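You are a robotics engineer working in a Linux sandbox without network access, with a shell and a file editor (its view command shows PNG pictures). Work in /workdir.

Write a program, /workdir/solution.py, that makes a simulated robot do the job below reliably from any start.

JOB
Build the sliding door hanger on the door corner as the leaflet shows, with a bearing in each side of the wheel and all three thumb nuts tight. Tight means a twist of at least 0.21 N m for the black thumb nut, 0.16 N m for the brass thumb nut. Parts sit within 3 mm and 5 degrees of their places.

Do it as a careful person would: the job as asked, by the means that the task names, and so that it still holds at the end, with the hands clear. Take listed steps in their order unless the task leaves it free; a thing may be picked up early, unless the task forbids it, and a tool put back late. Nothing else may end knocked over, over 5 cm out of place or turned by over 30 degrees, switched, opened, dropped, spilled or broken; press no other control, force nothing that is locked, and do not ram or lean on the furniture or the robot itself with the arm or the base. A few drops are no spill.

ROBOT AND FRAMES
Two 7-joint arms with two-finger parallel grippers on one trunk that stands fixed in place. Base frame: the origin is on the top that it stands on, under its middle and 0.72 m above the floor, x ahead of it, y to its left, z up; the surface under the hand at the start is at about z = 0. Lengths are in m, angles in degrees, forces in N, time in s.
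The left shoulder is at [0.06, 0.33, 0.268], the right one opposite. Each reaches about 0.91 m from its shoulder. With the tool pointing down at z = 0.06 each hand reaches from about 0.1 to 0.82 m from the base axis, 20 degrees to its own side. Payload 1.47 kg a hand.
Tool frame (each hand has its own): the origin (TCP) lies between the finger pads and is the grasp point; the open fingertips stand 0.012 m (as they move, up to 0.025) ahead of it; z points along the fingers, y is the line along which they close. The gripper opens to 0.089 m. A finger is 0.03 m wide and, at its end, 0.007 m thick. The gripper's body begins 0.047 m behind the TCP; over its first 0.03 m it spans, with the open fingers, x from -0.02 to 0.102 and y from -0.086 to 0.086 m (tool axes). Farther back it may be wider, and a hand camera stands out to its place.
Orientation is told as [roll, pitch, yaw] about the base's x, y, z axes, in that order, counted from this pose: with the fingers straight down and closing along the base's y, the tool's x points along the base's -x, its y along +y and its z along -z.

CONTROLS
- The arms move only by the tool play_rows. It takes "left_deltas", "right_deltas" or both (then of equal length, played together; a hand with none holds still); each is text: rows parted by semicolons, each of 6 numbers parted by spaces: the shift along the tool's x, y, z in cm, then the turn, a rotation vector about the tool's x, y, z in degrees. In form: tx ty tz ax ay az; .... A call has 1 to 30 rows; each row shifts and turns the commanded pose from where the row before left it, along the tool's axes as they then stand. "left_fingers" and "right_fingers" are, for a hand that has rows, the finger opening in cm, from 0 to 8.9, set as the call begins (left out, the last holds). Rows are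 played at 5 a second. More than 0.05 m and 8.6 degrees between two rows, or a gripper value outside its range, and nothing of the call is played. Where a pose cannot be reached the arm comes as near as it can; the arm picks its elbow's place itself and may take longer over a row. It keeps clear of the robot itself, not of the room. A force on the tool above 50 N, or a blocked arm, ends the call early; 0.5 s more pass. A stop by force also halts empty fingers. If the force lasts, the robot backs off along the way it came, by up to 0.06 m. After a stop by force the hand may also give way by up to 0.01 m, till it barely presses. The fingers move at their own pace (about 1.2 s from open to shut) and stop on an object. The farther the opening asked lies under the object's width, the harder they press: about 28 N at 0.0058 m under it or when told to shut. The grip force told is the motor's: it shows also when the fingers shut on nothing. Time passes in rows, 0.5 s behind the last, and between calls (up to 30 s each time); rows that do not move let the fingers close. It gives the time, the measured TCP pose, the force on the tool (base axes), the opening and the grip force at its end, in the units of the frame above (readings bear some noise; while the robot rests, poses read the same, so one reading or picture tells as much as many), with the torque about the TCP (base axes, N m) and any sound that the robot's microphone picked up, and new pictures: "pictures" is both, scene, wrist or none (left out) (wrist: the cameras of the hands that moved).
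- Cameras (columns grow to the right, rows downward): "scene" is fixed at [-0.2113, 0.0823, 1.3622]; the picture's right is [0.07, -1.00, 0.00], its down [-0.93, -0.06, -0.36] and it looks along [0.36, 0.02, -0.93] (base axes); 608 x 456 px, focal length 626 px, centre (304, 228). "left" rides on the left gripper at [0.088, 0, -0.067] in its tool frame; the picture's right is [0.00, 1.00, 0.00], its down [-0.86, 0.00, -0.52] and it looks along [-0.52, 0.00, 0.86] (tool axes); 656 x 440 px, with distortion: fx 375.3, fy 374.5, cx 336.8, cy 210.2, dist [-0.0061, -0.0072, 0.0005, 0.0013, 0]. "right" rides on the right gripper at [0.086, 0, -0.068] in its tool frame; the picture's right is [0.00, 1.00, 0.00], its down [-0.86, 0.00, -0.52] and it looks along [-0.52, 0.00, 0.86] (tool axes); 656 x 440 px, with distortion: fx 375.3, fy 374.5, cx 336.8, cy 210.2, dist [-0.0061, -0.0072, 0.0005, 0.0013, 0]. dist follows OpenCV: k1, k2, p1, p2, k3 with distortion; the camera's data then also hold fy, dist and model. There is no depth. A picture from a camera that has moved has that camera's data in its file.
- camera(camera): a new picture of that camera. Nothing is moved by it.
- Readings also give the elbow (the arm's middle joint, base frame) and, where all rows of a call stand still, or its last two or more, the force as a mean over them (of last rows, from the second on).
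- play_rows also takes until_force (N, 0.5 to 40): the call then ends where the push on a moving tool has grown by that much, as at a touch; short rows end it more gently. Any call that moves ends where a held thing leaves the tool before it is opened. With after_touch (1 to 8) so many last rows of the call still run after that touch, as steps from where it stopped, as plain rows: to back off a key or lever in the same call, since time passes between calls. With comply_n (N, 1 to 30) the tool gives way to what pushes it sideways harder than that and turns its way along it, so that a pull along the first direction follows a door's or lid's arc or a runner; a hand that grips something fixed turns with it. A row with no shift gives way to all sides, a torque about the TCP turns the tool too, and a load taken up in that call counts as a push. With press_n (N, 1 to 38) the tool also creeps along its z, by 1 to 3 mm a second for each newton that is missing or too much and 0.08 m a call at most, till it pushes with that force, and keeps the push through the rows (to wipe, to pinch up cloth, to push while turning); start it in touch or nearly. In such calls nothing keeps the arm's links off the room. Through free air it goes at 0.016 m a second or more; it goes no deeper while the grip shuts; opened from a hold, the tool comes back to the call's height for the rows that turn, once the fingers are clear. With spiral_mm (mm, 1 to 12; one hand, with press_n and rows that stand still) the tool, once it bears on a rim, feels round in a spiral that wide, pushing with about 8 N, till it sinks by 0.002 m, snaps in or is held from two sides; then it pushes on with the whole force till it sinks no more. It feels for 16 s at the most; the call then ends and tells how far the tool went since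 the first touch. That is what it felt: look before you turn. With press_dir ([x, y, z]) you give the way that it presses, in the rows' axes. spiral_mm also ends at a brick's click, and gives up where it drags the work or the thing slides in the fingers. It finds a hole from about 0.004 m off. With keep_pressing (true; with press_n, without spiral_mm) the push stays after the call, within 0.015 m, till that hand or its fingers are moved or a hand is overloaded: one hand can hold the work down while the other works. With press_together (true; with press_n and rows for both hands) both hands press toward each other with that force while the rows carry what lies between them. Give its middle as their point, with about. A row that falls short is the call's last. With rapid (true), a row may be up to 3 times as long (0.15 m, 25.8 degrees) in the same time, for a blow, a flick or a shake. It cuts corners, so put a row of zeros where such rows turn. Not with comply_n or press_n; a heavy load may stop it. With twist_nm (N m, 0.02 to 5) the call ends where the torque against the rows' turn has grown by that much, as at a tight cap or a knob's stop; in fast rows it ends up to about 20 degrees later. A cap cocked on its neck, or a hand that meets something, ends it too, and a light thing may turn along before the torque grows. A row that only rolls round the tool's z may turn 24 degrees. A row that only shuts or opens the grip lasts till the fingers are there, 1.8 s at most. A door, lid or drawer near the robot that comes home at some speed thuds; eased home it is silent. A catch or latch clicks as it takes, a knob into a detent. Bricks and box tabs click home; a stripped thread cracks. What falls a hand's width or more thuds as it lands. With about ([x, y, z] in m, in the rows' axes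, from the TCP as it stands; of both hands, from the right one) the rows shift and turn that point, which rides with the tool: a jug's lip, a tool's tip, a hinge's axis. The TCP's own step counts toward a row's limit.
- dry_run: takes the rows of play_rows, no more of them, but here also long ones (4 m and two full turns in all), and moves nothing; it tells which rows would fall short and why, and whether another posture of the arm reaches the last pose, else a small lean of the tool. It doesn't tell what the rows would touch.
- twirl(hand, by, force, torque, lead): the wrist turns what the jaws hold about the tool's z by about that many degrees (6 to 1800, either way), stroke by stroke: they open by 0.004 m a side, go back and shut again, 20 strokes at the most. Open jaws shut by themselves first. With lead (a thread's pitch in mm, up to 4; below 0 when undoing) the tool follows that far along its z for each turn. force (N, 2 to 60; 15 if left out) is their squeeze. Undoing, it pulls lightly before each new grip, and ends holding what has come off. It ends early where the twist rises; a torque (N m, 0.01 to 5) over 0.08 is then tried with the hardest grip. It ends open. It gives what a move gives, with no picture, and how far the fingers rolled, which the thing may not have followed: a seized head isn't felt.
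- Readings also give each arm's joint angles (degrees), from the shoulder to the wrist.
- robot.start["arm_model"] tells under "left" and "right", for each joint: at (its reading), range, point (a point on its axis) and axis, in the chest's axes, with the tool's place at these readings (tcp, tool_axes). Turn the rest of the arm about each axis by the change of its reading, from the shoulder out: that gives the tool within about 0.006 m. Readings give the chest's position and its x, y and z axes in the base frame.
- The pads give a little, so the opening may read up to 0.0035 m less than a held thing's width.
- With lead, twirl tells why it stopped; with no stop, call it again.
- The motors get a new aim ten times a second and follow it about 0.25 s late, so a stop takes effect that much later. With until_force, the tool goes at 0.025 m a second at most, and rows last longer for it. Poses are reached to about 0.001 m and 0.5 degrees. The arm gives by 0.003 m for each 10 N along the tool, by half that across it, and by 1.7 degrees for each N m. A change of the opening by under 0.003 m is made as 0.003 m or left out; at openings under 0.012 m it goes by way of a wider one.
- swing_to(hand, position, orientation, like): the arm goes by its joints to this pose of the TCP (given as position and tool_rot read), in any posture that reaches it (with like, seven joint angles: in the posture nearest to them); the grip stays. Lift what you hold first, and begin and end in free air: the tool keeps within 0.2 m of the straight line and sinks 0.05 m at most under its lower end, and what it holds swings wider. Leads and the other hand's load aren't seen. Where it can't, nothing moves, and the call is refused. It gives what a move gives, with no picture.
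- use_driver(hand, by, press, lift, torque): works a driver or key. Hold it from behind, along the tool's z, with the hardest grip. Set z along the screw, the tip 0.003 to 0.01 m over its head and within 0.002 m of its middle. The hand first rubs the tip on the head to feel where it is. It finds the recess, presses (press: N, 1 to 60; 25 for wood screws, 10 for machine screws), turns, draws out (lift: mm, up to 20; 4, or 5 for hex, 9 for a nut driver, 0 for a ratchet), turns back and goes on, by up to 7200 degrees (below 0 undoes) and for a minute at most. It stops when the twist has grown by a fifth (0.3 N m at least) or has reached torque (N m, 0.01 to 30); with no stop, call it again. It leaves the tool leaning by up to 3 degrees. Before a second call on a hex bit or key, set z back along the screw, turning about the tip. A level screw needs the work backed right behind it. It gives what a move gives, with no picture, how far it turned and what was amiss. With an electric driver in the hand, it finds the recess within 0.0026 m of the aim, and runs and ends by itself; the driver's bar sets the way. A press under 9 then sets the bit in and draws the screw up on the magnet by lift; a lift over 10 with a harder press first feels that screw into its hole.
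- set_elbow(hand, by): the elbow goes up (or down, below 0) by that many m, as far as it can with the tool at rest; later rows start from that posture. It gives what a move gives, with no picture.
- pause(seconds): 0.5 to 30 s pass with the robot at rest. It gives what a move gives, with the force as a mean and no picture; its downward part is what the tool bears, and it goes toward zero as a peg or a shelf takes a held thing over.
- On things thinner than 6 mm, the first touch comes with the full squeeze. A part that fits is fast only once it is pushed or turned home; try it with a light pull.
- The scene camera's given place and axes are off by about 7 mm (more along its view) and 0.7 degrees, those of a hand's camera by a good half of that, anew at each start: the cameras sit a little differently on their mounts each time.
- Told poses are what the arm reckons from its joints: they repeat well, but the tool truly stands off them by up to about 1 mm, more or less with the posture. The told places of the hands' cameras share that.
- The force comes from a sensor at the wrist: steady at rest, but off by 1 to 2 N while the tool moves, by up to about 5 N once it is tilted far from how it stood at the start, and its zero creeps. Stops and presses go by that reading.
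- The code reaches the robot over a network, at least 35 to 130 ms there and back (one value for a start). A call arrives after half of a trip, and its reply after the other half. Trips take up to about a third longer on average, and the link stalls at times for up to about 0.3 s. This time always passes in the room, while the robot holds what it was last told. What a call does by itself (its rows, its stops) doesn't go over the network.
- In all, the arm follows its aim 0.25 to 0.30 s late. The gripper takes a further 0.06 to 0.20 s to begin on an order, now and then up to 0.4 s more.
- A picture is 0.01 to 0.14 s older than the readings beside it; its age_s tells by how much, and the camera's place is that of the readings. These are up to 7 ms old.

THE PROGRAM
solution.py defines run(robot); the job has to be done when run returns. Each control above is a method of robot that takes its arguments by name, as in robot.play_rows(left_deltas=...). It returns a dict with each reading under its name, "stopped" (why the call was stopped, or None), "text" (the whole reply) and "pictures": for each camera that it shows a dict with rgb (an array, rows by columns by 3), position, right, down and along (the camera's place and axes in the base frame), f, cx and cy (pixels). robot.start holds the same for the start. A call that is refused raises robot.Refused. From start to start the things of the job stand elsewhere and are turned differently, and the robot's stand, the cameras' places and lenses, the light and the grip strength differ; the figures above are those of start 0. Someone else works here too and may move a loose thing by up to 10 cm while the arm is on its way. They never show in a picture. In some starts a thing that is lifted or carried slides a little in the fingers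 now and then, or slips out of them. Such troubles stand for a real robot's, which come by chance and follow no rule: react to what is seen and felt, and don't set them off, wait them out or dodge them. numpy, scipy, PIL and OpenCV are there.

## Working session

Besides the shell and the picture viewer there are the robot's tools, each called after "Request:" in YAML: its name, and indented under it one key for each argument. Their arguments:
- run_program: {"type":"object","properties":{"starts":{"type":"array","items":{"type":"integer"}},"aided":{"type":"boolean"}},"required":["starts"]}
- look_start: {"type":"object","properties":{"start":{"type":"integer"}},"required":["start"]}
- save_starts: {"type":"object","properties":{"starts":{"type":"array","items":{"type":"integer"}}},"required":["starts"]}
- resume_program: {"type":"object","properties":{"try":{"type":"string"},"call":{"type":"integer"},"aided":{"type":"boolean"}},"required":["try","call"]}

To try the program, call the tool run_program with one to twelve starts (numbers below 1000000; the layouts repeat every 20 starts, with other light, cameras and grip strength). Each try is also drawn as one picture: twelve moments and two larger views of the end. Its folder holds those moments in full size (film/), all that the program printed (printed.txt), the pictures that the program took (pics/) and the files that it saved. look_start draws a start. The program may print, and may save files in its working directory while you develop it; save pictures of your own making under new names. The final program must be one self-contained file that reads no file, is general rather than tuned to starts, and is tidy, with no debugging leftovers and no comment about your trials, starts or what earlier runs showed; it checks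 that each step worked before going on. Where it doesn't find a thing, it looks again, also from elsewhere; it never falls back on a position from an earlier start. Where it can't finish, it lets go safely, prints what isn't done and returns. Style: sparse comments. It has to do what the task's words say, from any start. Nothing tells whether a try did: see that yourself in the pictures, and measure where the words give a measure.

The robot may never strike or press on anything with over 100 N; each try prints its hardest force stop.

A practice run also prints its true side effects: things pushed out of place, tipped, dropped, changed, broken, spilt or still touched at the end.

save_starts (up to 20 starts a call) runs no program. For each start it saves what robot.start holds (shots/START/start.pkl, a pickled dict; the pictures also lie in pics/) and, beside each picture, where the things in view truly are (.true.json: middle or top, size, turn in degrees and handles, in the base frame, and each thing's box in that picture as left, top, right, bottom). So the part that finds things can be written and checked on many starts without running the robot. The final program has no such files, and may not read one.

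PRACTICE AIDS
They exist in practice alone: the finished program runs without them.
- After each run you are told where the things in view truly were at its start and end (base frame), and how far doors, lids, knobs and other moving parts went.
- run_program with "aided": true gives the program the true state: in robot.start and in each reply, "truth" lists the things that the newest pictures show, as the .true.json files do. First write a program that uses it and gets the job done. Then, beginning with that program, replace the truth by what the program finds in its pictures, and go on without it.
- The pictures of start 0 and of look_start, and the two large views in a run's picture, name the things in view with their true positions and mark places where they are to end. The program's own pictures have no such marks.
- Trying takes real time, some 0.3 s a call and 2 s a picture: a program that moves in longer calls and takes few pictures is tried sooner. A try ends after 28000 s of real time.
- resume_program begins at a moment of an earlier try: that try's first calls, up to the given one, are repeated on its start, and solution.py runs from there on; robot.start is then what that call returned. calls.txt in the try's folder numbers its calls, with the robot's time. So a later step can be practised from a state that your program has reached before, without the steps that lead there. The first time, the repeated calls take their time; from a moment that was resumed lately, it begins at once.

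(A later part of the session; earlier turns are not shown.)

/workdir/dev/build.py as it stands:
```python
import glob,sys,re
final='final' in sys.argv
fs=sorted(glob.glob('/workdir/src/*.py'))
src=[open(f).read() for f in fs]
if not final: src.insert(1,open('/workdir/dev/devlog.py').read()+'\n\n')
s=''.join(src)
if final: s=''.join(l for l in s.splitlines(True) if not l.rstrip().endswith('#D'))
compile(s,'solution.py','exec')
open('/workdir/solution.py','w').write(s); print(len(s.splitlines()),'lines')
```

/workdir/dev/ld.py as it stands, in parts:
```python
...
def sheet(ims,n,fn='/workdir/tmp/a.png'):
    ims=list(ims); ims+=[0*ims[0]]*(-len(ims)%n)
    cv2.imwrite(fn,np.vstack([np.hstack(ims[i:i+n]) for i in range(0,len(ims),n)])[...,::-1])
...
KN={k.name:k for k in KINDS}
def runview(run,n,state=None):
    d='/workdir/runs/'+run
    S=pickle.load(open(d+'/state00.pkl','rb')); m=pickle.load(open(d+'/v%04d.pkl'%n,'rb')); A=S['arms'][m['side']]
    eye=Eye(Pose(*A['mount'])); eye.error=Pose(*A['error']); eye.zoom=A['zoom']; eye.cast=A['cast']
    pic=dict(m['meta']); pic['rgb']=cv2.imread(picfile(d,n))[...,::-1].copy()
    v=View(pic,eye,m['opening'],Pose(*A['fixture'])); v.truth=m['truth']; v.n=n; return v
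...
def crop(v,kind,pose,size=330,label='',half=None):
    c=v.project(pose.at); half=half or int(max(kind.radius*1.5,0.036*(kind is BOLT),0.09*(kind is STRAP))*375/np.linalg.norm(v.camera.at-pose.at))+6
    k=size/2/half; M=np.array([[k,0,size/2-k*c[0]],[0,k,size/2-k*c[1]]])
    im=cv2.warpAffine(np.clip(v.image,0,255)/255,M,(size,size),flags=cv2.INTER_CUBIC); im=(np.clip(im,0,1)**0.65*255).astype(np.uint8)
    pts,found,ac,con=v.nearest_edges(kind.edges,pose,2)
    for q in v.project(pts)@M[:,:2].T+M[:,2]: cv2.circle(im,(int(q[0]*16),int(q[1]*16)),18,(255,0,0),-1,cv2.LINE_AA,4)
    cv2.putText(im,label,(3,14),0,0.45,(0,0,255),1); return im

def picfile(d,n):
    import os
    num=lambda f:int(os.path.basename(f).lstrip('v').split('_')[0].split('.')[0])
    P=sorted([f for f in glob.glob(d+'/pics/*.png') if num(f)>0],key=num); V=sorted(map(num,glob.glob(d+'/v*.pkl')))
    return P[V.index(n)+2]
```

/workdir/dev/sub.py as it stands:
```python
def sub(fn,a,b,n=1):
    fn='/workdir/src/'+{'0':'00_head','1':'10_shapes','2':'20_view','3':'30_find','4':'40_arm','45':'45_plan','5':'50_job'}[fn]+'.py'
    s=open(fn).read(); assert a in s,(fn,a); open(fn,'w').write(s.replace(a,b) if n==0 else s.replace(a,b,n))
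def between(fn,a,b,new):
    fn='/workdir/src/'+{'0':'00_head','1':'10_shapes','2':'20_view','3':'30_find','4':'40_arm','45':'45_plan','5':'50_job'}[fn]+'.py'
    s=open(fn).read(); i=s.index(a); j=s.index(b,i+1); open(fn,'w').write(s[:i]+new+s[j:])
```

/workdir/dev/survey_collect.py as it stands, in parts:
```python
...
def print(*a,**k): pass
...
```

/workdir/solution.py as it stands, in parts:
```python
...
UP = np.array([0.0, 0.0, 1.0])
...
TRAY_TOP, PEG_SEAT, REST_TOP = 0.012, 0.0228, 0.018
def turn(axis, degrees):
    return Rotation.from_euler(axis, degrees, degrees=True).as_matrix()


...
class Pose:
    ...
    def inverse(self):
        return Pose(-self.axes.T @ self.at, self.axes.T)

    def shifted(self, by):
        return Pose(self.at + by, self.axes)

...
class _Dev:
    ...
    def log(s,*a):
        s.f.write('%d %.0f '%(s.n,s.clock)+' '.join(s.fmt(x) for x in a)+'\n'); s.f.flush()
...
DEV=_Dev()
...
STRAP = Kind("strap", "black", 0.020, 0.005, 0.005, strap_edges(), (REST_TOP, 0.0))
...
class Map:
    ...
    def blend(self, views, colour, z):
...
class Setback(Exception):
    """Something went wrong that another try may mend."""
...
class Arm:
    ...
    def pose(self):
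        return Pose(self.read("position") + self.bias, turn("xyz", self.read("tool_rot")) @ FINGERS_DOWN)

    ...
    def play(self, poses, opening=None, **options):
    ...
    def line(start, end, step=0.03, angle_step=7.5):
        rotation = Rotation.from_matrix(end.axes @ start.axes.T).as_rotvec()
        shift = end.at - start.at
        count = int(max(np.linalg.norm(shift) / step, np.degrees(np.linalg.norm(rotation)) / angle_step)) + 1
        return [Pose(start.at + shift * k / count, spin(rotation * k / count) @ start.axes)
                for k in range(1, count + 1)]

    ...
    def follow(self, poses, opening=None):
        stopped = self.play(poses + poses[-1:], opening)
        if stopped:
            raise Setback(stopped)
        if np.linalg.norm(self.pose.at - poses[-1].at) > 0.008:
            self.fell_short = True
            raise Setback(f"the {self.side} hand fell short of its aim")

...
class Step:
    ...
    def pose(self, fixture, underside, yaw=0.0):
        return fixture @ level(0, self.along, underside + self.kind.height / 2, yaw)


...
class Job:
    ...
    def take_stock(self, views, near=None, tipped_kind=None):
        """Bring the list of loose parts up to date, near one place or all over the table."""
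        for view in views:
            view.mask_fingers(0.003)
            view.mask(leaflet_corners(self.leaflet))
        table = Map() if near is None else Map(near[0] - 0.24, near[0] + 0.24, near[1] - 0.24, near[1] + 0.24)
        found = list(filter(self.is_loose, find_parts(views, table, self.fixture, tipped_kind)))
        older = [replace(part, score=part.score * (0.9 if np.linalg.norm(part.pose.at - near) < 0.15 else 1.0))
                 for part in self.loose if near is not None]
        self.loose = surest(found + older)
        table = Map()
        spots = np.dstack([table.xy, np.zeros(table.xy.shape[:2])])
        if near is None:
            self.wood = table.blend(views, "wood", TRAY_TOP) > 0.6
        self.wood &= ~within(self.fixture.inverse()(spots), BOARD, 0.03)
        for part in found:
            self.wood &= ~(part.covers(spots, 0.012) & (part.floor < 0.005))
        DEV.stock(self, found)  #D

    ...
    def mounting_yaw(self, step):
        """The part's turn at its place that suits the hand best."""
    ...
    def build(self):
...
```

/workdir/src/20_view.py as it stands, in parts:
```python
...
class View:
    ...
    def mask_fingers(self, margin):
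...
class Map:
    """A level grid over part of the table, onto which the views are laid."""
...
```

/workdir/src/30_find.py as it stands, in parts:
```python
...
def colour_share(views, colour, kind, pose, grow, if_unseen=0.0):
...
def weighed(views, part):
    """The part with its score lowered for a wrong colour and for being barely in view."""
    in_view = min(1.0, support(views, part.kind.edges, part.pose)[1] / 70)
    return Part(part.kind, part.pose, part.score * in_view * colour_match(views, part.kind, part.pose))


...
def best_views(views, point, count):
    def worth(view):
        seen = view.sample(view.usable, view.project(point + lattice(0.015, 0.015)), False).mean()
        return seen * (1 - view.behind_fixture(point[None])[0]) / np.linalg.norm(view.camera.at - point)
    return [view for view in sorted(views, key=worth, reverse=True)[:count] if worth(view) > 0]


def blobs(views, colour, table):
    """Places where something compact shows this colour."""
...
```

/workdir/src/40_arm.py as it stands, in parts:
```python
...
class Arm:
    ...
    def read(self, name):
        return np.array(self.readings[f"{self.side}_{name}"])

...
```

```bash
cd /workdir && cut -c1-230 runs/028_start161/log.txt | grep -v " dry " | sed -n 5,40p
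```

```text
8 313  cmd r play_rows {'right_deltas': 6} [0.3144 0.0457 0.2501] [0.0, -0.1, -24.3] F [-0.4, -0.2, 0.1] o 0.0887 0.1000 j [37, -4, 19, 118, 1, 66, -101]  
9 313 stock [('brass thumb nut', [0.294, 0.191, 0.006], 0, 0.82), ('strap', [0.315, 0.045, 0.012], 30, 0.79), ('brass washer', [0.361, 0.272, 0.024], 0, 0.54), ('spacer', [0.254, 0.13, 0.017], 0, 0.34)]
11 321  cmd r play_rows {'right_deltas': 9, 'right_fingers': 0.0} [0.3145 0.0454 0.0567] [-0.1, 0.3, -45.1] F [-0.3, -0.4, 0.0] o 0.0000 18.1 j [37, 14, 18, 132, -7, 35, -74]  
12 324  cmd r play_rows {'right_deltas': 30, 'until_force': 3} [0.3143 0.0454 0.0472] [-0.1, 0.3, -45.2] F [-1.0, -0.4, 0.4] o 0.0000 18.0 j [38, 16, 18, 132, -8, 34, -73] STOP stopped in row 13 (right hand): the force on the tool
13 328  cmd r play_rows {'right_deltas': 18, 'press_n': 7} [0.2922 0.0244 0.0294] [0.4, 0.0, -45.1] F [0.5, 1.6, 8.3] o 0.0000 16.9 j [38, 14, 18, 139, -9, 28, -71]  
13 328 SETBACK strap no hand could grip it where it lay
14 330  cmd r play_rows {'right_deltas': 5} [0.2899 0.0207 0.1302] [-0.1, 0.2, -45.0] F [-0.5, 0.0, -0.1] o 0.0000 18.4 j [36, -2, 21, 136, 1, 46, -79]  
15 338  cmd r play_rows {'right_deltas': 27, 'right_fingers': 8.9} [0.2898 0.0219 0.2508] [-0.1, 0.3, 136.6] F [-0.2, -0.1, -0.3] o 0.0884 0.1000 j [23, -12, 31, 124, 6, 66, 95]  
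17 340  cmd r play_rows {'right_deltas': 6} [0.2899 0.0216 0.2505] [-0.1, 0.2, -122.7] F [-0.4, 0.0, -0.1] o 0.0884 0.1000 j [33, -11, 22, 124, 5, 66, -4]  
19 342  cmd r play_rows {'right_deltas': 6} [0.2896 0.0217 0.2505] [-0.1, 0.3, -23.4] F [-0.4, -0.2, -0.3] o 0.0884 0.1000 j [41, -10, 14, 124, 3, 66, -102]  
20 342 stock [('brass thumb nut', [0.294, 0.191, 0.006], 0, 0.86), ('strap', [0.299, 0.034, 0.002], 1, 0.72)]
22 350  cmd r play_rows {'right_deltas': 10, 'right_fingers': 0.0} [0.2988 0.0335 0.0367] [-0.1, 0.0, -15.1] F [-0.4, 0.1, 0.0] o 0.0000 16.3 j [42, 14, 14, 136, -7, 30, -103]  
23 352  cmd r play_rows {'right_deltas': 13, 'until_force': 3} [0.2987 0.0337 0.0295] [0.0, 0.0, -15.1] F [-0.4, -0.2, 0.3] o 0.0000 16.1 j [42, 15, 14, 136, -8, 29, -103] STOP stopped in row 10 (right hand): the force on the tool
24 357  cmd r play_rows {'right_deltas': 18, 'press_n': 7} [0.2920 0.0049 0.0294] [0.7, -0.1, -15.1] F [0.5, 3.5, 6.9] o 0.0000 16.8 j [40, 11, 15, 143, -6, 26, -105]  
24 357 SETBACK strap no hand could grip it where it lay
25 358  cmd r play_rows {'right_deltas': 5} [0.2899 0.0008 0.1308] [0.1, 0.0, -15.1] F [-0.6, -0.3, 0.1] o 0.0000 16.6 j [38, -5, 17, 140, 2, 45, -111]  
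26 366  cmd r play_rows {'right_deltas': 30, 'right_fingers': 8.9} [0.2904 0.0004 0.2504] [0.1, 0.1, 135.3] F [-0.5, -0.3, -0.3] o 0.0887 0.1000 j [18, -16, 34, 127, 10, 67, 92]  
27 367  cmd r play_rows {'right_deltas': 1, 'right_fingers': 8.9} [0.2892 -0.0002 0.2510] [-0.4, -0.2, 135.4] F [-0.5, -0.2, -0.3] o 0.0887 0.0000 j [18, -17, 34, 128, 10, 67, 91]  
29 369  cmd r play_rows {'right_deltas': 6} [0.2888 0.0003 0.2504] [-0.2, -0.5, -124.9] F [-0.3, -0.2, -0.3] o 0.0887 0.1000 j [31, -15, 22, 127, 6, 67, -5]  
31 371  cmd r play_rows {'right_deltas': 6} [0.2893 0.0004 0.2508] [-0.2, -0.3, -24.7] F [-0.4, 0.1, -0.2] o 0.0887 0.2000 j [42, -14, 12, 127, 3, 66, -102]  
32 371 stock [('brass thumb nut', [0.294, 0.191, 0.006], 0, 0.81), ('strap', [0.292, 0.006, 0.002], 1, 0.72)]
33 371 grasp strap [0.2919 0.0061 0.0019] right 269.7 0 0.0000 0.0470 cost 25.6 [0, 0]
34 379  cmd r play_rows {'right_deltas': 12, 'right_fingers': 4.7} [0.2910 0.0058 0.1144] [-0.1, -0.1, -90.3] F [-0.5, -0.2, -0.2] o 0.0464 0.0000 j [37, -2, 19, 139, 1, 42, -35]  
35 379 confirm strap v35 score 0.87 moved [-0.0, -0.3, 0.3] tilt 0.6 err [-0.1  0.8 -0.8] tilt 180 dyaw -0.3
36 381  cmd r play_rows {'right_deltas': 4} [0.2923 0.0059 0.0529] [0.2, 0.0, -90.4] F [-0.6, -0.1, -0.1] o 0.0464 0.1000 j [37, 7, 18, 142, -5, 31, -31]  
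37 381 confirm strap v37 score 0.87 moved [0.2, -0.1, 0.3] tilt 0.3 err [ 0.1  0.7 -0.5] tilt 180 dyaw -0.3
38 382  cmd r play_rows {'right_deltas': 6} [0.2932 0.0060 0.0338] [-0.3, 0.2, -90.4] F [-0.5, -0.2, -0.2] o 0.0464 0.0000 j [37, 11, 18, 142, -6, 28, -30]  
39 384  cmd r play_rows {'right_deltas': 6, 'until_force': 4} [0.2922 0.0053 0.0250] [-0.3, 0.1, -90.4] F [-0.4, 0.0, 0.0] o 0.0464 0.0000 j [37, 12, 17, 142, -8, 27, -29]  
40 386  cmd r play_rows {'right_deltas': 2, 'right_fingers': 3.2} [0.2921 0.0053 0.0251] [-0.3, 0.1, -90.4] F [-0.8, -0.5, 0.8] o 0.0400 22.8 j [37, 12, 17, 142, -8, 27, -29]  
41 388  cmd r play_rows {'right_deltas': 8} [0.2918 0.0052 0.0831] [-0.3, 0.1, -90.4] F [-0.5, 0.0, -3.9] o 0.0400 22.3 j [36, 3, 20, 141, -1, 37, -34]  
42 388 held strap v42 score 0.82 moved [-0.1, -0.1, -0.1] tilt 0.3 err [ 0.8  0.5 -0.5] tilt 180 dyaw -0.4
43 391  cmd r play_rows {'right_deltas': 7} [0.4010 0.0228 0.1140] [0.3, -0.1, -89.7] F [-0.4, 0.2, -3.6] o 0.0400 22.6 j [31, 13, 16, 122, -5, 46, -41]  
44 391 held strap v44 score 0.83 moved [0.0, -0.0, -0.0] tilt 0.2 err [ 0.7  1.2 -0.6] tilt 179 dyaw 0.2
45 395  cmd r play_rows {'right_deltas': 14} [0.4010 0.0231 0.1025] [0.2, -0.1, -90.2] F [-0.3, -0.2, -3.6] o 0.0400 22.9 j [31, 14, 15, 122, -6, 44, -40]  
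46 398  cmd r play_rows {'right_deltas': 14, 'until_force': 3} [0.4009 0.0233 0.0918] [0.2, -0.1, -89.7] F [-0.7, -0.2, -3.7] o 0.0400 22.3 j [31, 15, 15, 123, -6, 43, -40]  
46 398 entry strap 0 under -0.0072 off [0.0003 0.0002]
```

```bash
cd /workdir && cat > tmp/x.py <<'E'
exec(open('/workdir/dev/ld.py').read())
import os
ims=[]
for run,n in (('027_start161',167),('027_start161',174)):
    ims.append(cv2.imread(picfile('/workdir/runs/'+run,n))[...,::-1])
for n in (35,42):
    ims.append(cv2.imread(picfile('/workdir/runs/028_start161',n))[...,::-1])
sheet([((i/255.)**0.6*255).astype(np.uint8) for i in ims],2)
E
python tmp/x.py
```

```text
(no output)
```

View /workdir/tmp/a.png

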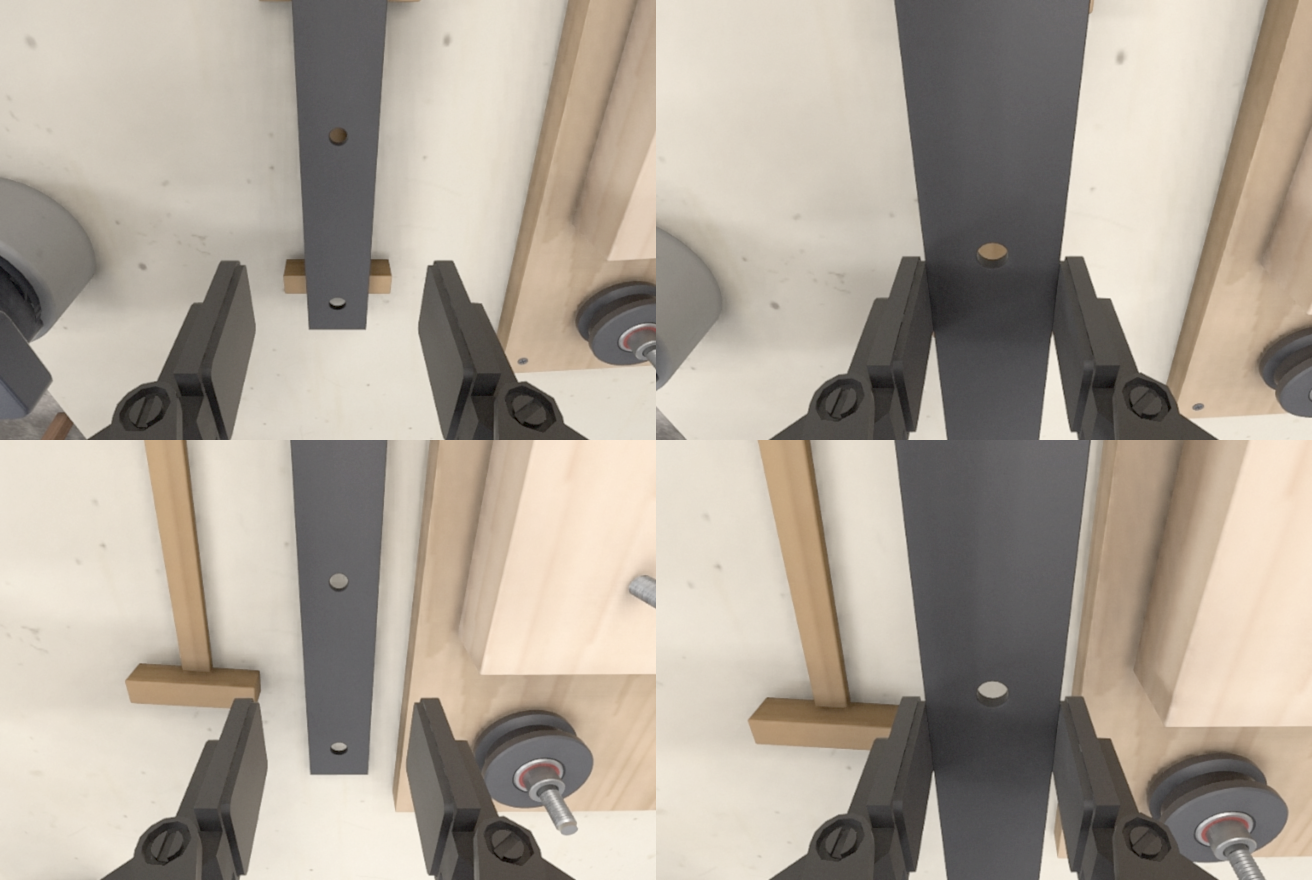

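```bash
cd /workdir && cat > tmp/e.py <<'E'
exec(open('/workdir/dev/sub.py').read())
sub('5','''        if near is None:
            self.wood = table.blend(views, "wood", TRAY_TOP) > 0.6
        self.wood &=''','''        wood = table.blend(views, "wood", TRAY_TOP) > 0.6
        self.wood = wood if near is None else self.wood | wood & (np.linalg.norm(spots - near * [1, 1, 0], axis=2) < 0.12)
        self.wood &=''')
E
python tmp/e.py
cat > dev/inject.py <<'E'

# practice harness: let go of each part once on its way
_mount = Job.mount
_dropped = set()
_rng = None
DROP_STEPS = range(12)
def _mount_with_drop(self, step):
    global _rng
    if _rng is None: _rng = np.random.default_rng(int(abs(self.fixture.at[1]) * 1e7))
    n = len(self.done)
    if n in DROP_STEPS and n not in _dropped:
        _dropped.add(n)
        arm = self.arm
        target = step.pose(arm.fixture, step.entry + 0.015, self.mounting_yaw(step)) @ self.held.pose.inverse()
        route = self.route(target, arm.opening)
        start = arm.pose.at
        far = [p for p in route if np.linalg.norm((p.at - start)[:2]) > 0.01]
        k = len(route) - len(far) + _rng.integers(0, len(far))
        arm.follow(route[:k + 1])
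        wild = _rng.random() < 0.6
        a, b = (_rng.uniform(-25, 25), _rng.uniform(-25, 40)) if wild else _rng.uniform(-5, 5, 2)
        if step.kind is STRAP: b /= 3
        p = arm.pose.shifted(UP * 0.02 * wild) @ Pose(np.zeros(3), turn("xy", (a, b)))
        here = arm.pose
        arm.play(arm.line(arm.pose, p))
        arm.play([arm.pose] * 3, arm.opening + 0.02)
        arm.play(arm.line(arm.pose, here))
        DEV.log("INJECT", step.kind.name, arm.pose.at, self.fixture.inverse()(arm.pose.at)[:2], round(a), round(b))
        raise Setback("let go for practice")
    _mount(self, step)
Job.mount = _mount_with_drop
E
cat > dev/binj.sh <<'E'
#!/bin/bash
cd /workdir; python dev/build.py; cat dev/inject.py >> solution.py; [ -n "$1" ] && echo "DROP_STEPS = $1" >> solution.py; true
E
chmod +x dev/binj.sh; dev/binj.sh
```

```text
1686 lines
```

Request:
run_program:
  starts: [165,166,167,168]
  aided: true

```text
start 165: the program ran to its end; ended at 1817 s after 735 calls; force stops 0; side effects: none; picture: runs/029_start165/film.png
truly, at the start (base frame, m): axle bolt middle [0.252, -0.309, 0.03], turned -132.0 degrees; ball bearing middle [0.492, -0.422, 0.004], turned -16.0 degrees; ball bearing middle [0.351, -0.566, 0.004], turned -123.0 degrees; grooved wheel middle [0.531, -0.287, 0.011], turned 33.0 degrees; steel spacer middle [0.394, -0.293, 0.005], turned 62.0 degrees; hanger strap middle [0.231, -0.055, 0.021], turned -97.0 degrees; black washer middle [0.377, 0.287, 0.024], turned -88.0 degrees; black washer middle [0.379, 0.227, 0.024], turned -88.0 degrees; brass washer middle [0.382, 0.167, 0.024], turned -88.0 degrees; black thumb nut middle [0.3, 0.262, 0.006], turned -98.0 degrees; black thumb nut middle [0.563, 0.095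, 0.006], turned 49.0 degrees; brass thumb nut middle [0.41, 0.404, 0.006], turned -23.0 degrees; washer board middle [0.419, 0.228, 0.014], turned -88.0 degrees; strap rest middle [0.231, -0.056, 0.009], turned -97.0 degrees; leaflet middle [0.703, -0.038, 0.133], turned -87.0 degrees
truly, at the end (base frame, m): axle bolt middle [0.4, -0.175, 0.044], turned 146.0 degrees; ball bearing middle [0.4, -0.175, 0.038], turned -96.0 degrees; grooved wheel middle [0.401, -0.175, 0.031], turned 65.0 degrees; hanger strap middle [0.4, -0.077, 0.056], turned -90.0 degrees; black washer middle [0.4, 0.02, 0.059], turned 158.0 degrees; black washer middle [0.4, -0.06, 0.059], turned -74.0 degrees; brass washer middle [0.401, -0.175, 0.06], turned -98.0 degrees; black thumb nut middle [0.4, 0.02, 0.067], turned -105.0 degrees; black thumb nut middle [0.4, -0.06, 0.067], turned -173.0 degrees; brass thumb nut middle [0.4, -0.175, 0.067], turned -45.0 degrees; washer board middle [0.419, 0.228, 0.014], turned -88.0 degrees; spring clamp middle [0.752, -0.539, 0.012], turned -83.0 degrees; tape measure middle [0.73, 0.4, 0.033], turned -101.0 degrees
axle bolt: let go for practice
axle bolt: it is not seen at its place
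axle bolt: no hand could grip it where it lay
bearing: let go for practice
wheel: let go for practice
bearing: let go for practice
spacer: let go for practice
strap: let go for practice
brass washer: let go for practice
black washer: let go for practice
black washer: it is not seen at its place
black washer: let go for practice
black washer: it is not seen at its place
black thumb nut: let go for practice
black thumb nut: it is not on its post
black thumb nut: it lies the other way up
black thumb nut: let go for practice
brass thumb nut: let go for practice
The hanger is built and its three thumb nuts are tight.

start 166: the program ran to its end; ended at 1122 s after 444 calls; force stops 0; side effects: none; picture: runs/029_start166/film.png
truly, at the start (base frame, m): axle bolt middle [0.357, -0.344, 0.03], turned 40.0 degrees; ball bearing middle [0.412, -0.347, 0.004], turned 128.0 degrees; ball bearing middle [0.278, -0.302, 0.004], turned -120.0 degrees; grooved wheel middle [0.356, -0.278, 0.011], turned 179.0 degrees; steel spacer middle [0.463, -0.379, 0.005], turned 73.0 degrees; hanger strap middle [0.164, -0.066, 0.021], turned -67.0 degrees; black washer middle [0.243, 0.378, 0.024], turned -107.0 degrees; black washer middle [0.226, 0.32, 0.024], turned -107.0 degrees; brass washer middle [0.208, 0.263, 0.024], turned -107.0 degrees; black thumb nut middle [0.185, 0.164, 0.006], turned -67.0 degrees; black thumb nut middle [0.529, 0.279, 0.006], turned 111.0 degrees; brass thumb nut middle [0.386, 0.167, 0.006], turned -106.0 degrees; leaflet middle [0.653, -0.122, 0.133], turned -93.0 degrees; strap rest middle [0.165, -0.067, 0.009], turned -67.0 degrees; washer board middle [0.264, 0.309, 0.014], turned -107.0 degrees
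truly, at the end (base frame, m): axle bolt middle [0.296, -0.399, 0.007], turned 89.0 degrees; ball bearing middle [0.412, -0.347, 0.004], turned 128.0 degrees; ball bearing middle [0.278, -0.302, 0.004], turned -120.0 degrees; grooved wheel middle [0.356, -0.278, 0.011], turned 179.0 degrees; steel spacer middle [0.463, -0.379, 0.005], turned 73.0 degrees; hanger strap middle [0.183, -0.056, 0.02], turned -60.0 degrees; black washer middle [0.243, 0.378, 0.024], turned -107.0 degrees; black washer middle [0.226, 0.32, 0.024], turned -107.0 degrees; brass washer middle [0.208, 0.263, 0.024], turned -107.0 degrees; black thumb nut middle [0.185, 0.164, 0.006], turned -67.0 degrees; black thumb nut middle [0.529, 0.279, 0.006], turned 111.0 degrees; brass thumb nut middle [0.386, 0.167, 0.006], turned -106.0 degrees; washer board middle [0.264, 0.309, 0.014], turned -107.0 degrees; tape measure middle [0.68, 0.45, 0.033], turned -101.0 degrees; spring clamp middle [0.702, -0.488, 0.012], turned -83.0 degrees
axle bolt: let go for practice
axle bolt: no hand could grip it where it lay
axle bolt: no hand could grip it where it lay
axle bolt: no hand could grip it where it lay
axle bolt: no hand could grip it where it lay
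axle bolt: no hand could grip it where it lay
axle bolt: no hand could grip it where it lay
axle bolt: no hand could grip it where it lay
axle bolt: no hand could grip it where it lay
axle bolt: no hand could grip it where it lay
axle bolt: no hand could grip it where it lay
axle bolt: no hand could grip it where it lay
axle bolt: no hand could grip it where it lay
axle bolt: no hand could grip it where it lay
axle bolt: no hand could grip it where it lay
axle bolt: no hand could grip it where it lay
Stopped: the axle bolt could not be fitted. Not fitted: axle bolt, bearing, wheel, bearing, spacer, strap, brass washer, black washer, black washer, black thumb nut, black thumb nut, brass thumb nut.

start 167: the program ran to its end; ended at 958 s after 404 calls; force stops 0; side effects: none; picture: runs/029_start167/film.png
truly, at the start (base frame, m): axle bolt middle [0.168, -0.209, 0.03], turned -109.0 degrees; ball bearing middle [0.522, -0.106, 0.004], turned 12.0 degrees; ball bearing middle [0.173, 0.102, 0.004], turned 77.0 degrees; grooved wheel middle [0.414, -0.13, 0.011], turned -163.0 degrees; steel spacer middle [0.246, 0.005, 0.005], turned -55.0 degrees; hanger strap middle [0.251, 0.165, 0.021], turned -83.0 degrees; black washer middle [0.375, 0.494, 0.024], turned -91.0 degrees; black washer middle [0.375, 0.434, 0.024], turned -91.0 degrees; brass washer middle [0.374, 0.374, 0.024], turned -91.0 degrees; black thumb nut middle [0.556, 0.334, 0.006], turned 149.0 degrees; black thumb nut middle [0.507, 0.603, 0.006], turned 2.0 degrees; brass thumb nut middle [0.235, 0.393, 0.006], turned -16.0 degrees; washer board middle [0.415, 0.434, 0.014], turned -91.0 degrees; strap rest middle [0.251, 0.164, 0.009], turned -83.0 degrees; leaflet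 middle [0.711, 0.171, 0.133], turned -93.0 degrees
truly, at the end (base frame, m): axle bolt middle [0.568, -0.075, 0.007], turned 122.0 degrees; ball bearing middle [0.522, -0.106, 0.004], turned 12.0 degrees; ball bearing middle [0.173, 0.102, 0.004], turned 77.0 degrees; grooved wheel middle [0.414, -0.13, 0.011], turned -163.0 degrees; steel spacer middle [0.246, 0.005, 0.005], turned -55.0 degrees; hanger strap middle [0.251, 0.165, 0.021], turned -83.0 degrees; black washer middle [0.363, 0.48, 0.024], turned -94.0 degrees; black washer middle [0.358, 0.42, 0.024], turned -94.0 degrees; brass washer middle [0.354, 0.361, 0.024], turned -94.0 degrees; black thumb nut middle [0.556, 0.334, 0.006], turned 149.0 degrees; black thumb nut middle [0.507, 0.603, 0.006], turned 2.0 degrees; brass thumb nut middle [0.235, 0.393, 0.006], turned -16.0 degrees; washer board middle [0.398, 0.417, 0.014], turned -94.0 degrees; tape measure middle [0.73, 0.6, 0.033], turned -101.0 degrees
axle bolt: let go for practice
axle bolt: it is not seen at its place
axle bolt: no hand could grip it where it lay
axle bolt: no hand could grip it where it lay
axle bolt: it is not where it was seen
axle bolt: no hand could grip it where it lay
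axle bolt: no hand could grip it where it lay
axle bolt: no hand could grip it where it lay
axle bolt: no hand could grip it where it lay
axle bolt: no hand could grip it where it lay
axle bolt: no hand could grip it where it lay
axle bolt: no hand could grip it where it lay
axle bolt: no hand could grip it where it lay
axle bolt: no hand could grip it where it lay
axle bolt: no hand could grip it where it lay
Stopped: the axle bolt could not be fitted. Not fitted: axle bolt, bearing, wheel, bearing, spacer, strap, brass washer, black washer, black washer, black thumb nut, black thumb nut, brass thumb nut.

start 168: the program ran to its end; ended at 1702 s after 828 calls; force stops 0; side effects: none; picture: runs/029_start168/film.png
truly, at the start (base frame, m): axle bolt middle [0.438, -0.204, 0.03], turned -63.0 degrees; ball bearing middle [0.344, -0.267, 0.004], turned -174.0 degrees; ball bearing middle [0.339, -0.455, 0.004], turned 43.0 degrees; grooved wheel middle [0.197, -0.281, 0.011], turned 94.0 degrees; steel spacer middle [0.294, -0.213, 0.005], turned -3.0 degrees; hanger strap middle [0.221, -0.008, 0.021], turned -74.0 degrees; black washer middle [0.36, 0.39, 0.024], turned -90.0 degrees; black washer middle [0.36, 0.33, 0.024], turned -90.0 degrees; brass washer middle [0.36, 0.27, 0.024], turned -90.0 degrees; black thumb nut middle [0.276, 0.209, 0.006], turned 45.0 degrees; black thumb nut middle [0.333, 0.466, 0.006], turned -46.0 degrees; brass thumb nut middle [0.191, 0.232, 0.006], turned 56.0 degrees; washer board middle [0.4, 0.33, 0.014], turned -90.0 degrees; leaflet middle [0.684, 0.145, 0.133], turned -79.0 degrees; strap rest middle [0.221, -0.008, 0.009], turned -74.0 degrees
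truly, at the end (base frame, m): axle bolt middle [0.4, -0.075, 0.044], turned 30.0 degrees; grooved wheel middle [0.401, -0.075, 0.031], turned 68.0 degrees; hanger strap middle [0.401, 0.023, 0.056], turned -90.0 degrees; black washer middle [0.4, 0.12, 0.06], turned -13.0 degrees; brass washer middle [0.4, -0.075, 0.06], turned -56.0 degrees; black thumb nut middle [0.4, 0.04, 0.067], turned 8.0 degrees; black thumb nut middle [0.453, 0.217, 0.014], turned -141.0 degrees; brass thumb nut middle [0.191, 0.232, 0.006], turned 56.0 degrees; washer board middle [0.4, 0.33, 0.014], turned -90.0 degrees; tape measure middle [0.73, 0.5, 0.033], turned -101.0 degrees
axle bolt: let go for practice
axle bolt: it is not seen at its place
bearing: let go for practice
bearing: it is not where it was seen
wheel: let go for practice
bearing: let go for practice
spacer: let go for practice
strap: let go for practice
brass washer: let go for practice
brass washer: the fingers did not close on it
black washer: let go for practice
black washer: let go for practice
black washer: no hand could grip it where it lay
black thumb nut: let go for practice
black thumb nut: let go for practice
Stopped: no black thumb nut was found. Not fitted: black thumb nut, brass thumb nut.
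```

```bash
cd /workdir && grep -v " cmd \| dry " runs/029_start168/log.txt | sed -n '/DONE 10/,$p' | cut -c1-260 | head -20; echo; grep -v " cmd \| dry " runs/029_start165/log.txt | sed -n '/DONE 9/,/DONE 10/p' | cut -c1-200; grep -h "INJECT\|DONE" runs/029_start165/log.txt | cut -c1-100
```

```text
653 1345 DONE 10 black thumb nut real 1738
654 1345 grasp black thumb nut [0.3331 0.4648 0.0049] left 210 0 0.0000 0.0420 cost 7.5 [0, 0]
656 1350 confirm black thumb nut v656 score 0.72 moved [-1.0, 0.9, 0.0] tilt 0.0 err [-0.9 -0.3 -1.1] tilt 0
658 1352 confirm black thumb nut v658 score 0.73 moved [-0.1, 0.3, 0.1] tilt 0.0 err [-1.  -0.1 -0.9] tilt 0
663 1360 held black thumb nut v663 score 0.62 moved [0.3, 0.1, 0.0] tilt 0.2 err [-0.6 -0.2 -1.1] tilt 0
667 1368 INJECT black thumb nut [0.4171 0.2608 0.1129] [0.0184 0.3366] 11 34
667 1368 SETBACK black thumb nut let go for practice
674 1378 stock [('brass thumb nut', [0.19, 0.23, 0.006], 0, 0.54)]
695 1403 stock [('brass thumb nut', [0.19, 0.229, 0.005], 0, 0.56), ('spacer', [0.225, 0.079, 0.005], 0, 0.39)]
741 1478 stock [('brass thumb nut', [0.189, 0.231, 0.006], 0, 0.68)]
827 1667 stock [('brass thumb nut', [0.191, 0.23, 0.006], 0, 0.59)]

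498 909 DONE 9 black washer real 1209
501 916 grasp black thumb nut [0.3003 0.2632 0.0058] left 160 0 0.0000 0.0420 cost 11.5 [0, 0]
503 920 confirm black thumb nut v503 score 0.76 moved [0.0, -0.1, 0.1] tilt 0.0 err [ 0.3  1.1 -0.1] tilt 0
505 921 confirm black thumb nut v505 score 0.72 moved [-0.2, -0.1, 0.1] tilt 0.0 err [ 0.1  1.1 -0.1] tilt 0
510 930 held black thumb nut v510 score 0.74 moved [-0.5, -0.0, -0.1] tilt 0.2 err [-0.6  1.1  0.4] tilt 0
514 937 INJECT black thumb nut [0.3996 -0.0597 0.1238] [-0.0008 0.1154] -1 -6
514 937 SETBACK black thumb nut let go for practice
518 948 SETBACK black thumb nut it is not on its post
525 959 stock [('black thumb nut', [0.563, 0.095, 0.006], 0, 0.79), ('black thumb nut', [0.372, -0.064, 0.058], 0, 0.53)]
526 959 grasp black thumb nut [0.5631 0.0956 0.0062] left 30 0 0.0000 0.0420 cost 21.3 [0, 0]
528 972 confirm black thumb nut v528 score 0.76 moved [-0.4, -0.2, 0.1] tilt 0.0 err [-0.3  0.4  0.3] tilt 0
530 974 confirm black thumb nut v530 score 0.78 moved [-0.1, 0.3, 0.1] tilt 0.0 err [-0.4  0.6  0.4] tilt 0
535 983 held black thumb nut v535 score 0.76 moved [-0.1, -0.0, -0.0] tilt 0.2 err [0.4 0.1 0.9] tilt 0
537 988 held black thumb nut v537 score 0.70 moved [-0.2, -0.0, -0.0] tilt 0.1 err [-0.9  1.   0. ] tilt 0
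539 994 entry black thumb nut 0 under -0.0039 off [-0.0004 0.0001]
540 1046 twirl black thumb nut off [-0.0004 0.0007 0.0059] None
542 1100 twirl black thumb nut off [-0.0007 0.0003 0.0037] None
544 1150 twirl black thumb nut off [-0.0003 0.0000 -0.0000] the twist at the wrist rose to the torque asked for
547 1157 twist black thumb nut 0.3100 True 218.2 stopped in row 11 (left hand): the torque grew by the amount asked; the commanded pose is now the measured one
551 1162 seated black thumb nut v551 score 0.61 moved [-0.3, -0.2, 0.0] tilt 0.0 err [-0.2  0.3  0. ] tilt 0
551 1162 DONE 10 black thumb nut real 1510
68 116 DONE 0 None real 178
85 152 INJECT axle bolt [0.4008 -0.1754 0.0855] [0.0004 -0.0003] 8 -19
171 335 DONE 1 axle bolt real 493
185 356 INJECT bearing [0.4758 -0.3190 0.1093] [0.0754 -0.1439] 24 -15
211 404 DONE 2 bearing real 578
226 426 INJECT wheel [0.4017 -0.1750 0.1131] [0.0013 0.0001] -1 5
233 443 DONE 3 wheel real 624
247 465 INJECT bearing [0.4334 -0.3606 0.1125] [0.0330 -0.1855] -10 28
273 511 DONE 4 bearing real 714
287 529 INJECT spacer [0.4049 -0.2359 0.1116] [0.0045 -0.0608] -5 -5
313 576 DONE 5 spacer real 798
327 597 INJECT strap [0.3309 -0.0589 0.1100] [-0.0695 0.1162] -23 -1
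352 641 DONE 6 strap real 877
368 670 INJECT brass washer [0.4049 0.1081 0.1239] [0.0045 0.2832] 14 -20
394 718 DONE 7 brass washer real 969
408 741 INJECT black washer [0.4016 -0.0602 0.1230] [0.0012 0.1149] -18 17
445 811 DONE 8 black washer real 1082
461 840 INJECT black washer [0.4110 0.0187 0.1116] [0.0106 0.1938] 16 -6
498 909 DONE 9 black washer real 1209
514 937 INJECT black thumb nut [0.3996 -0.0597 0.1238] [-0.0008 0.1154] -1 -6
551 1162 DONE 10 black thumb nut real 1510
654 1371 INJECT black thumb nut [0.3435 0.0498 0.1121] [-0.0569 0.2249] -21 24
687 1579 DONE 11 black thumb nut real 1944
701 1599 INJECT brass thumb nut [0.4253 0.3858 0.1069] [0.0249 0.5609] 0 0
734 1810 DONE 12 brass thumb nut real 2319
```

```bash
cd /workdir && cat > tmp/x.py <<'E'
exec(open('/workdir/dev/ld.py').read())
import os
run=sys.argv[1]; lo,hi=int(sys.argv[2]),int(sys.argv[3]); kind=KN[sys.argv[4]]; at=np.array(eval(sys.argv[5]))
ns=[int(f[-8:-4]) for f in sorted(glob.glob('/workdir/runs/%s/v*.pkl'%run))]
vs=[runview(run,n) for n in ns if lo<=n<=hi]
for v in vs: v.mask_fingers(0.003)
fx=vs[0].fixture
print([t for v in vs for t in v.truth if np.linalg.norm(t['centre']-at)<0.01][:1])
table=Map(at[0]-.24,at[0]+.24,at[1]-.24,at[1]+.24)
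B=blobs(vs,kind.colour,table); print('blobs',np.array([b for b in B if np.linalg.norm((b-at)[:2])<0.05])*1e3)
near=best_views(vs,at,5)
t0=time.time()
for fn in (standing,tipped):
    p=fn(near,kind,at,fx); print(fn.__name__,p.pose.at*1e3,p.pose.axes[:,2],round(p.score,2),round(weighed(near,p).score,2),[round(colour_share(near,kind.colour,kind,p.pose,g),2) for g in(-.002,.003)],time.time()-t0)
sheet([crop(v,kind,p.pose,260,label=str(v.n),half=60) for v in near],5)
E
cp tmp/x.py tmp/look.py; python tmp/look.py 029_start168 668 695 "black thumb nut" "[0.453,0.217,0.014]"
```

```text
[{'name': 'black thumb nut', 'centre': [0.453, 0.217, 0.014], 'size': [0.028, 0.028, 0.012], 'yaw': -141.0, 'tilt': 90, 'foot_top_z': [-0.002, 0.03]}]
blobs [[453. 217.   8.]]
standing [450.41 222.04   5.12] [0. 0. 1.] 0.26 0.09 [np.float64(0.64), np.float64(0.36)] 0.18732976913452148
tipped [453.2  216.58  14.23] [-0.63  0.77  0.02] 0.51 0.16 [np.float64(0.88), np.float64(0.44)] 1.1559791564941406
```

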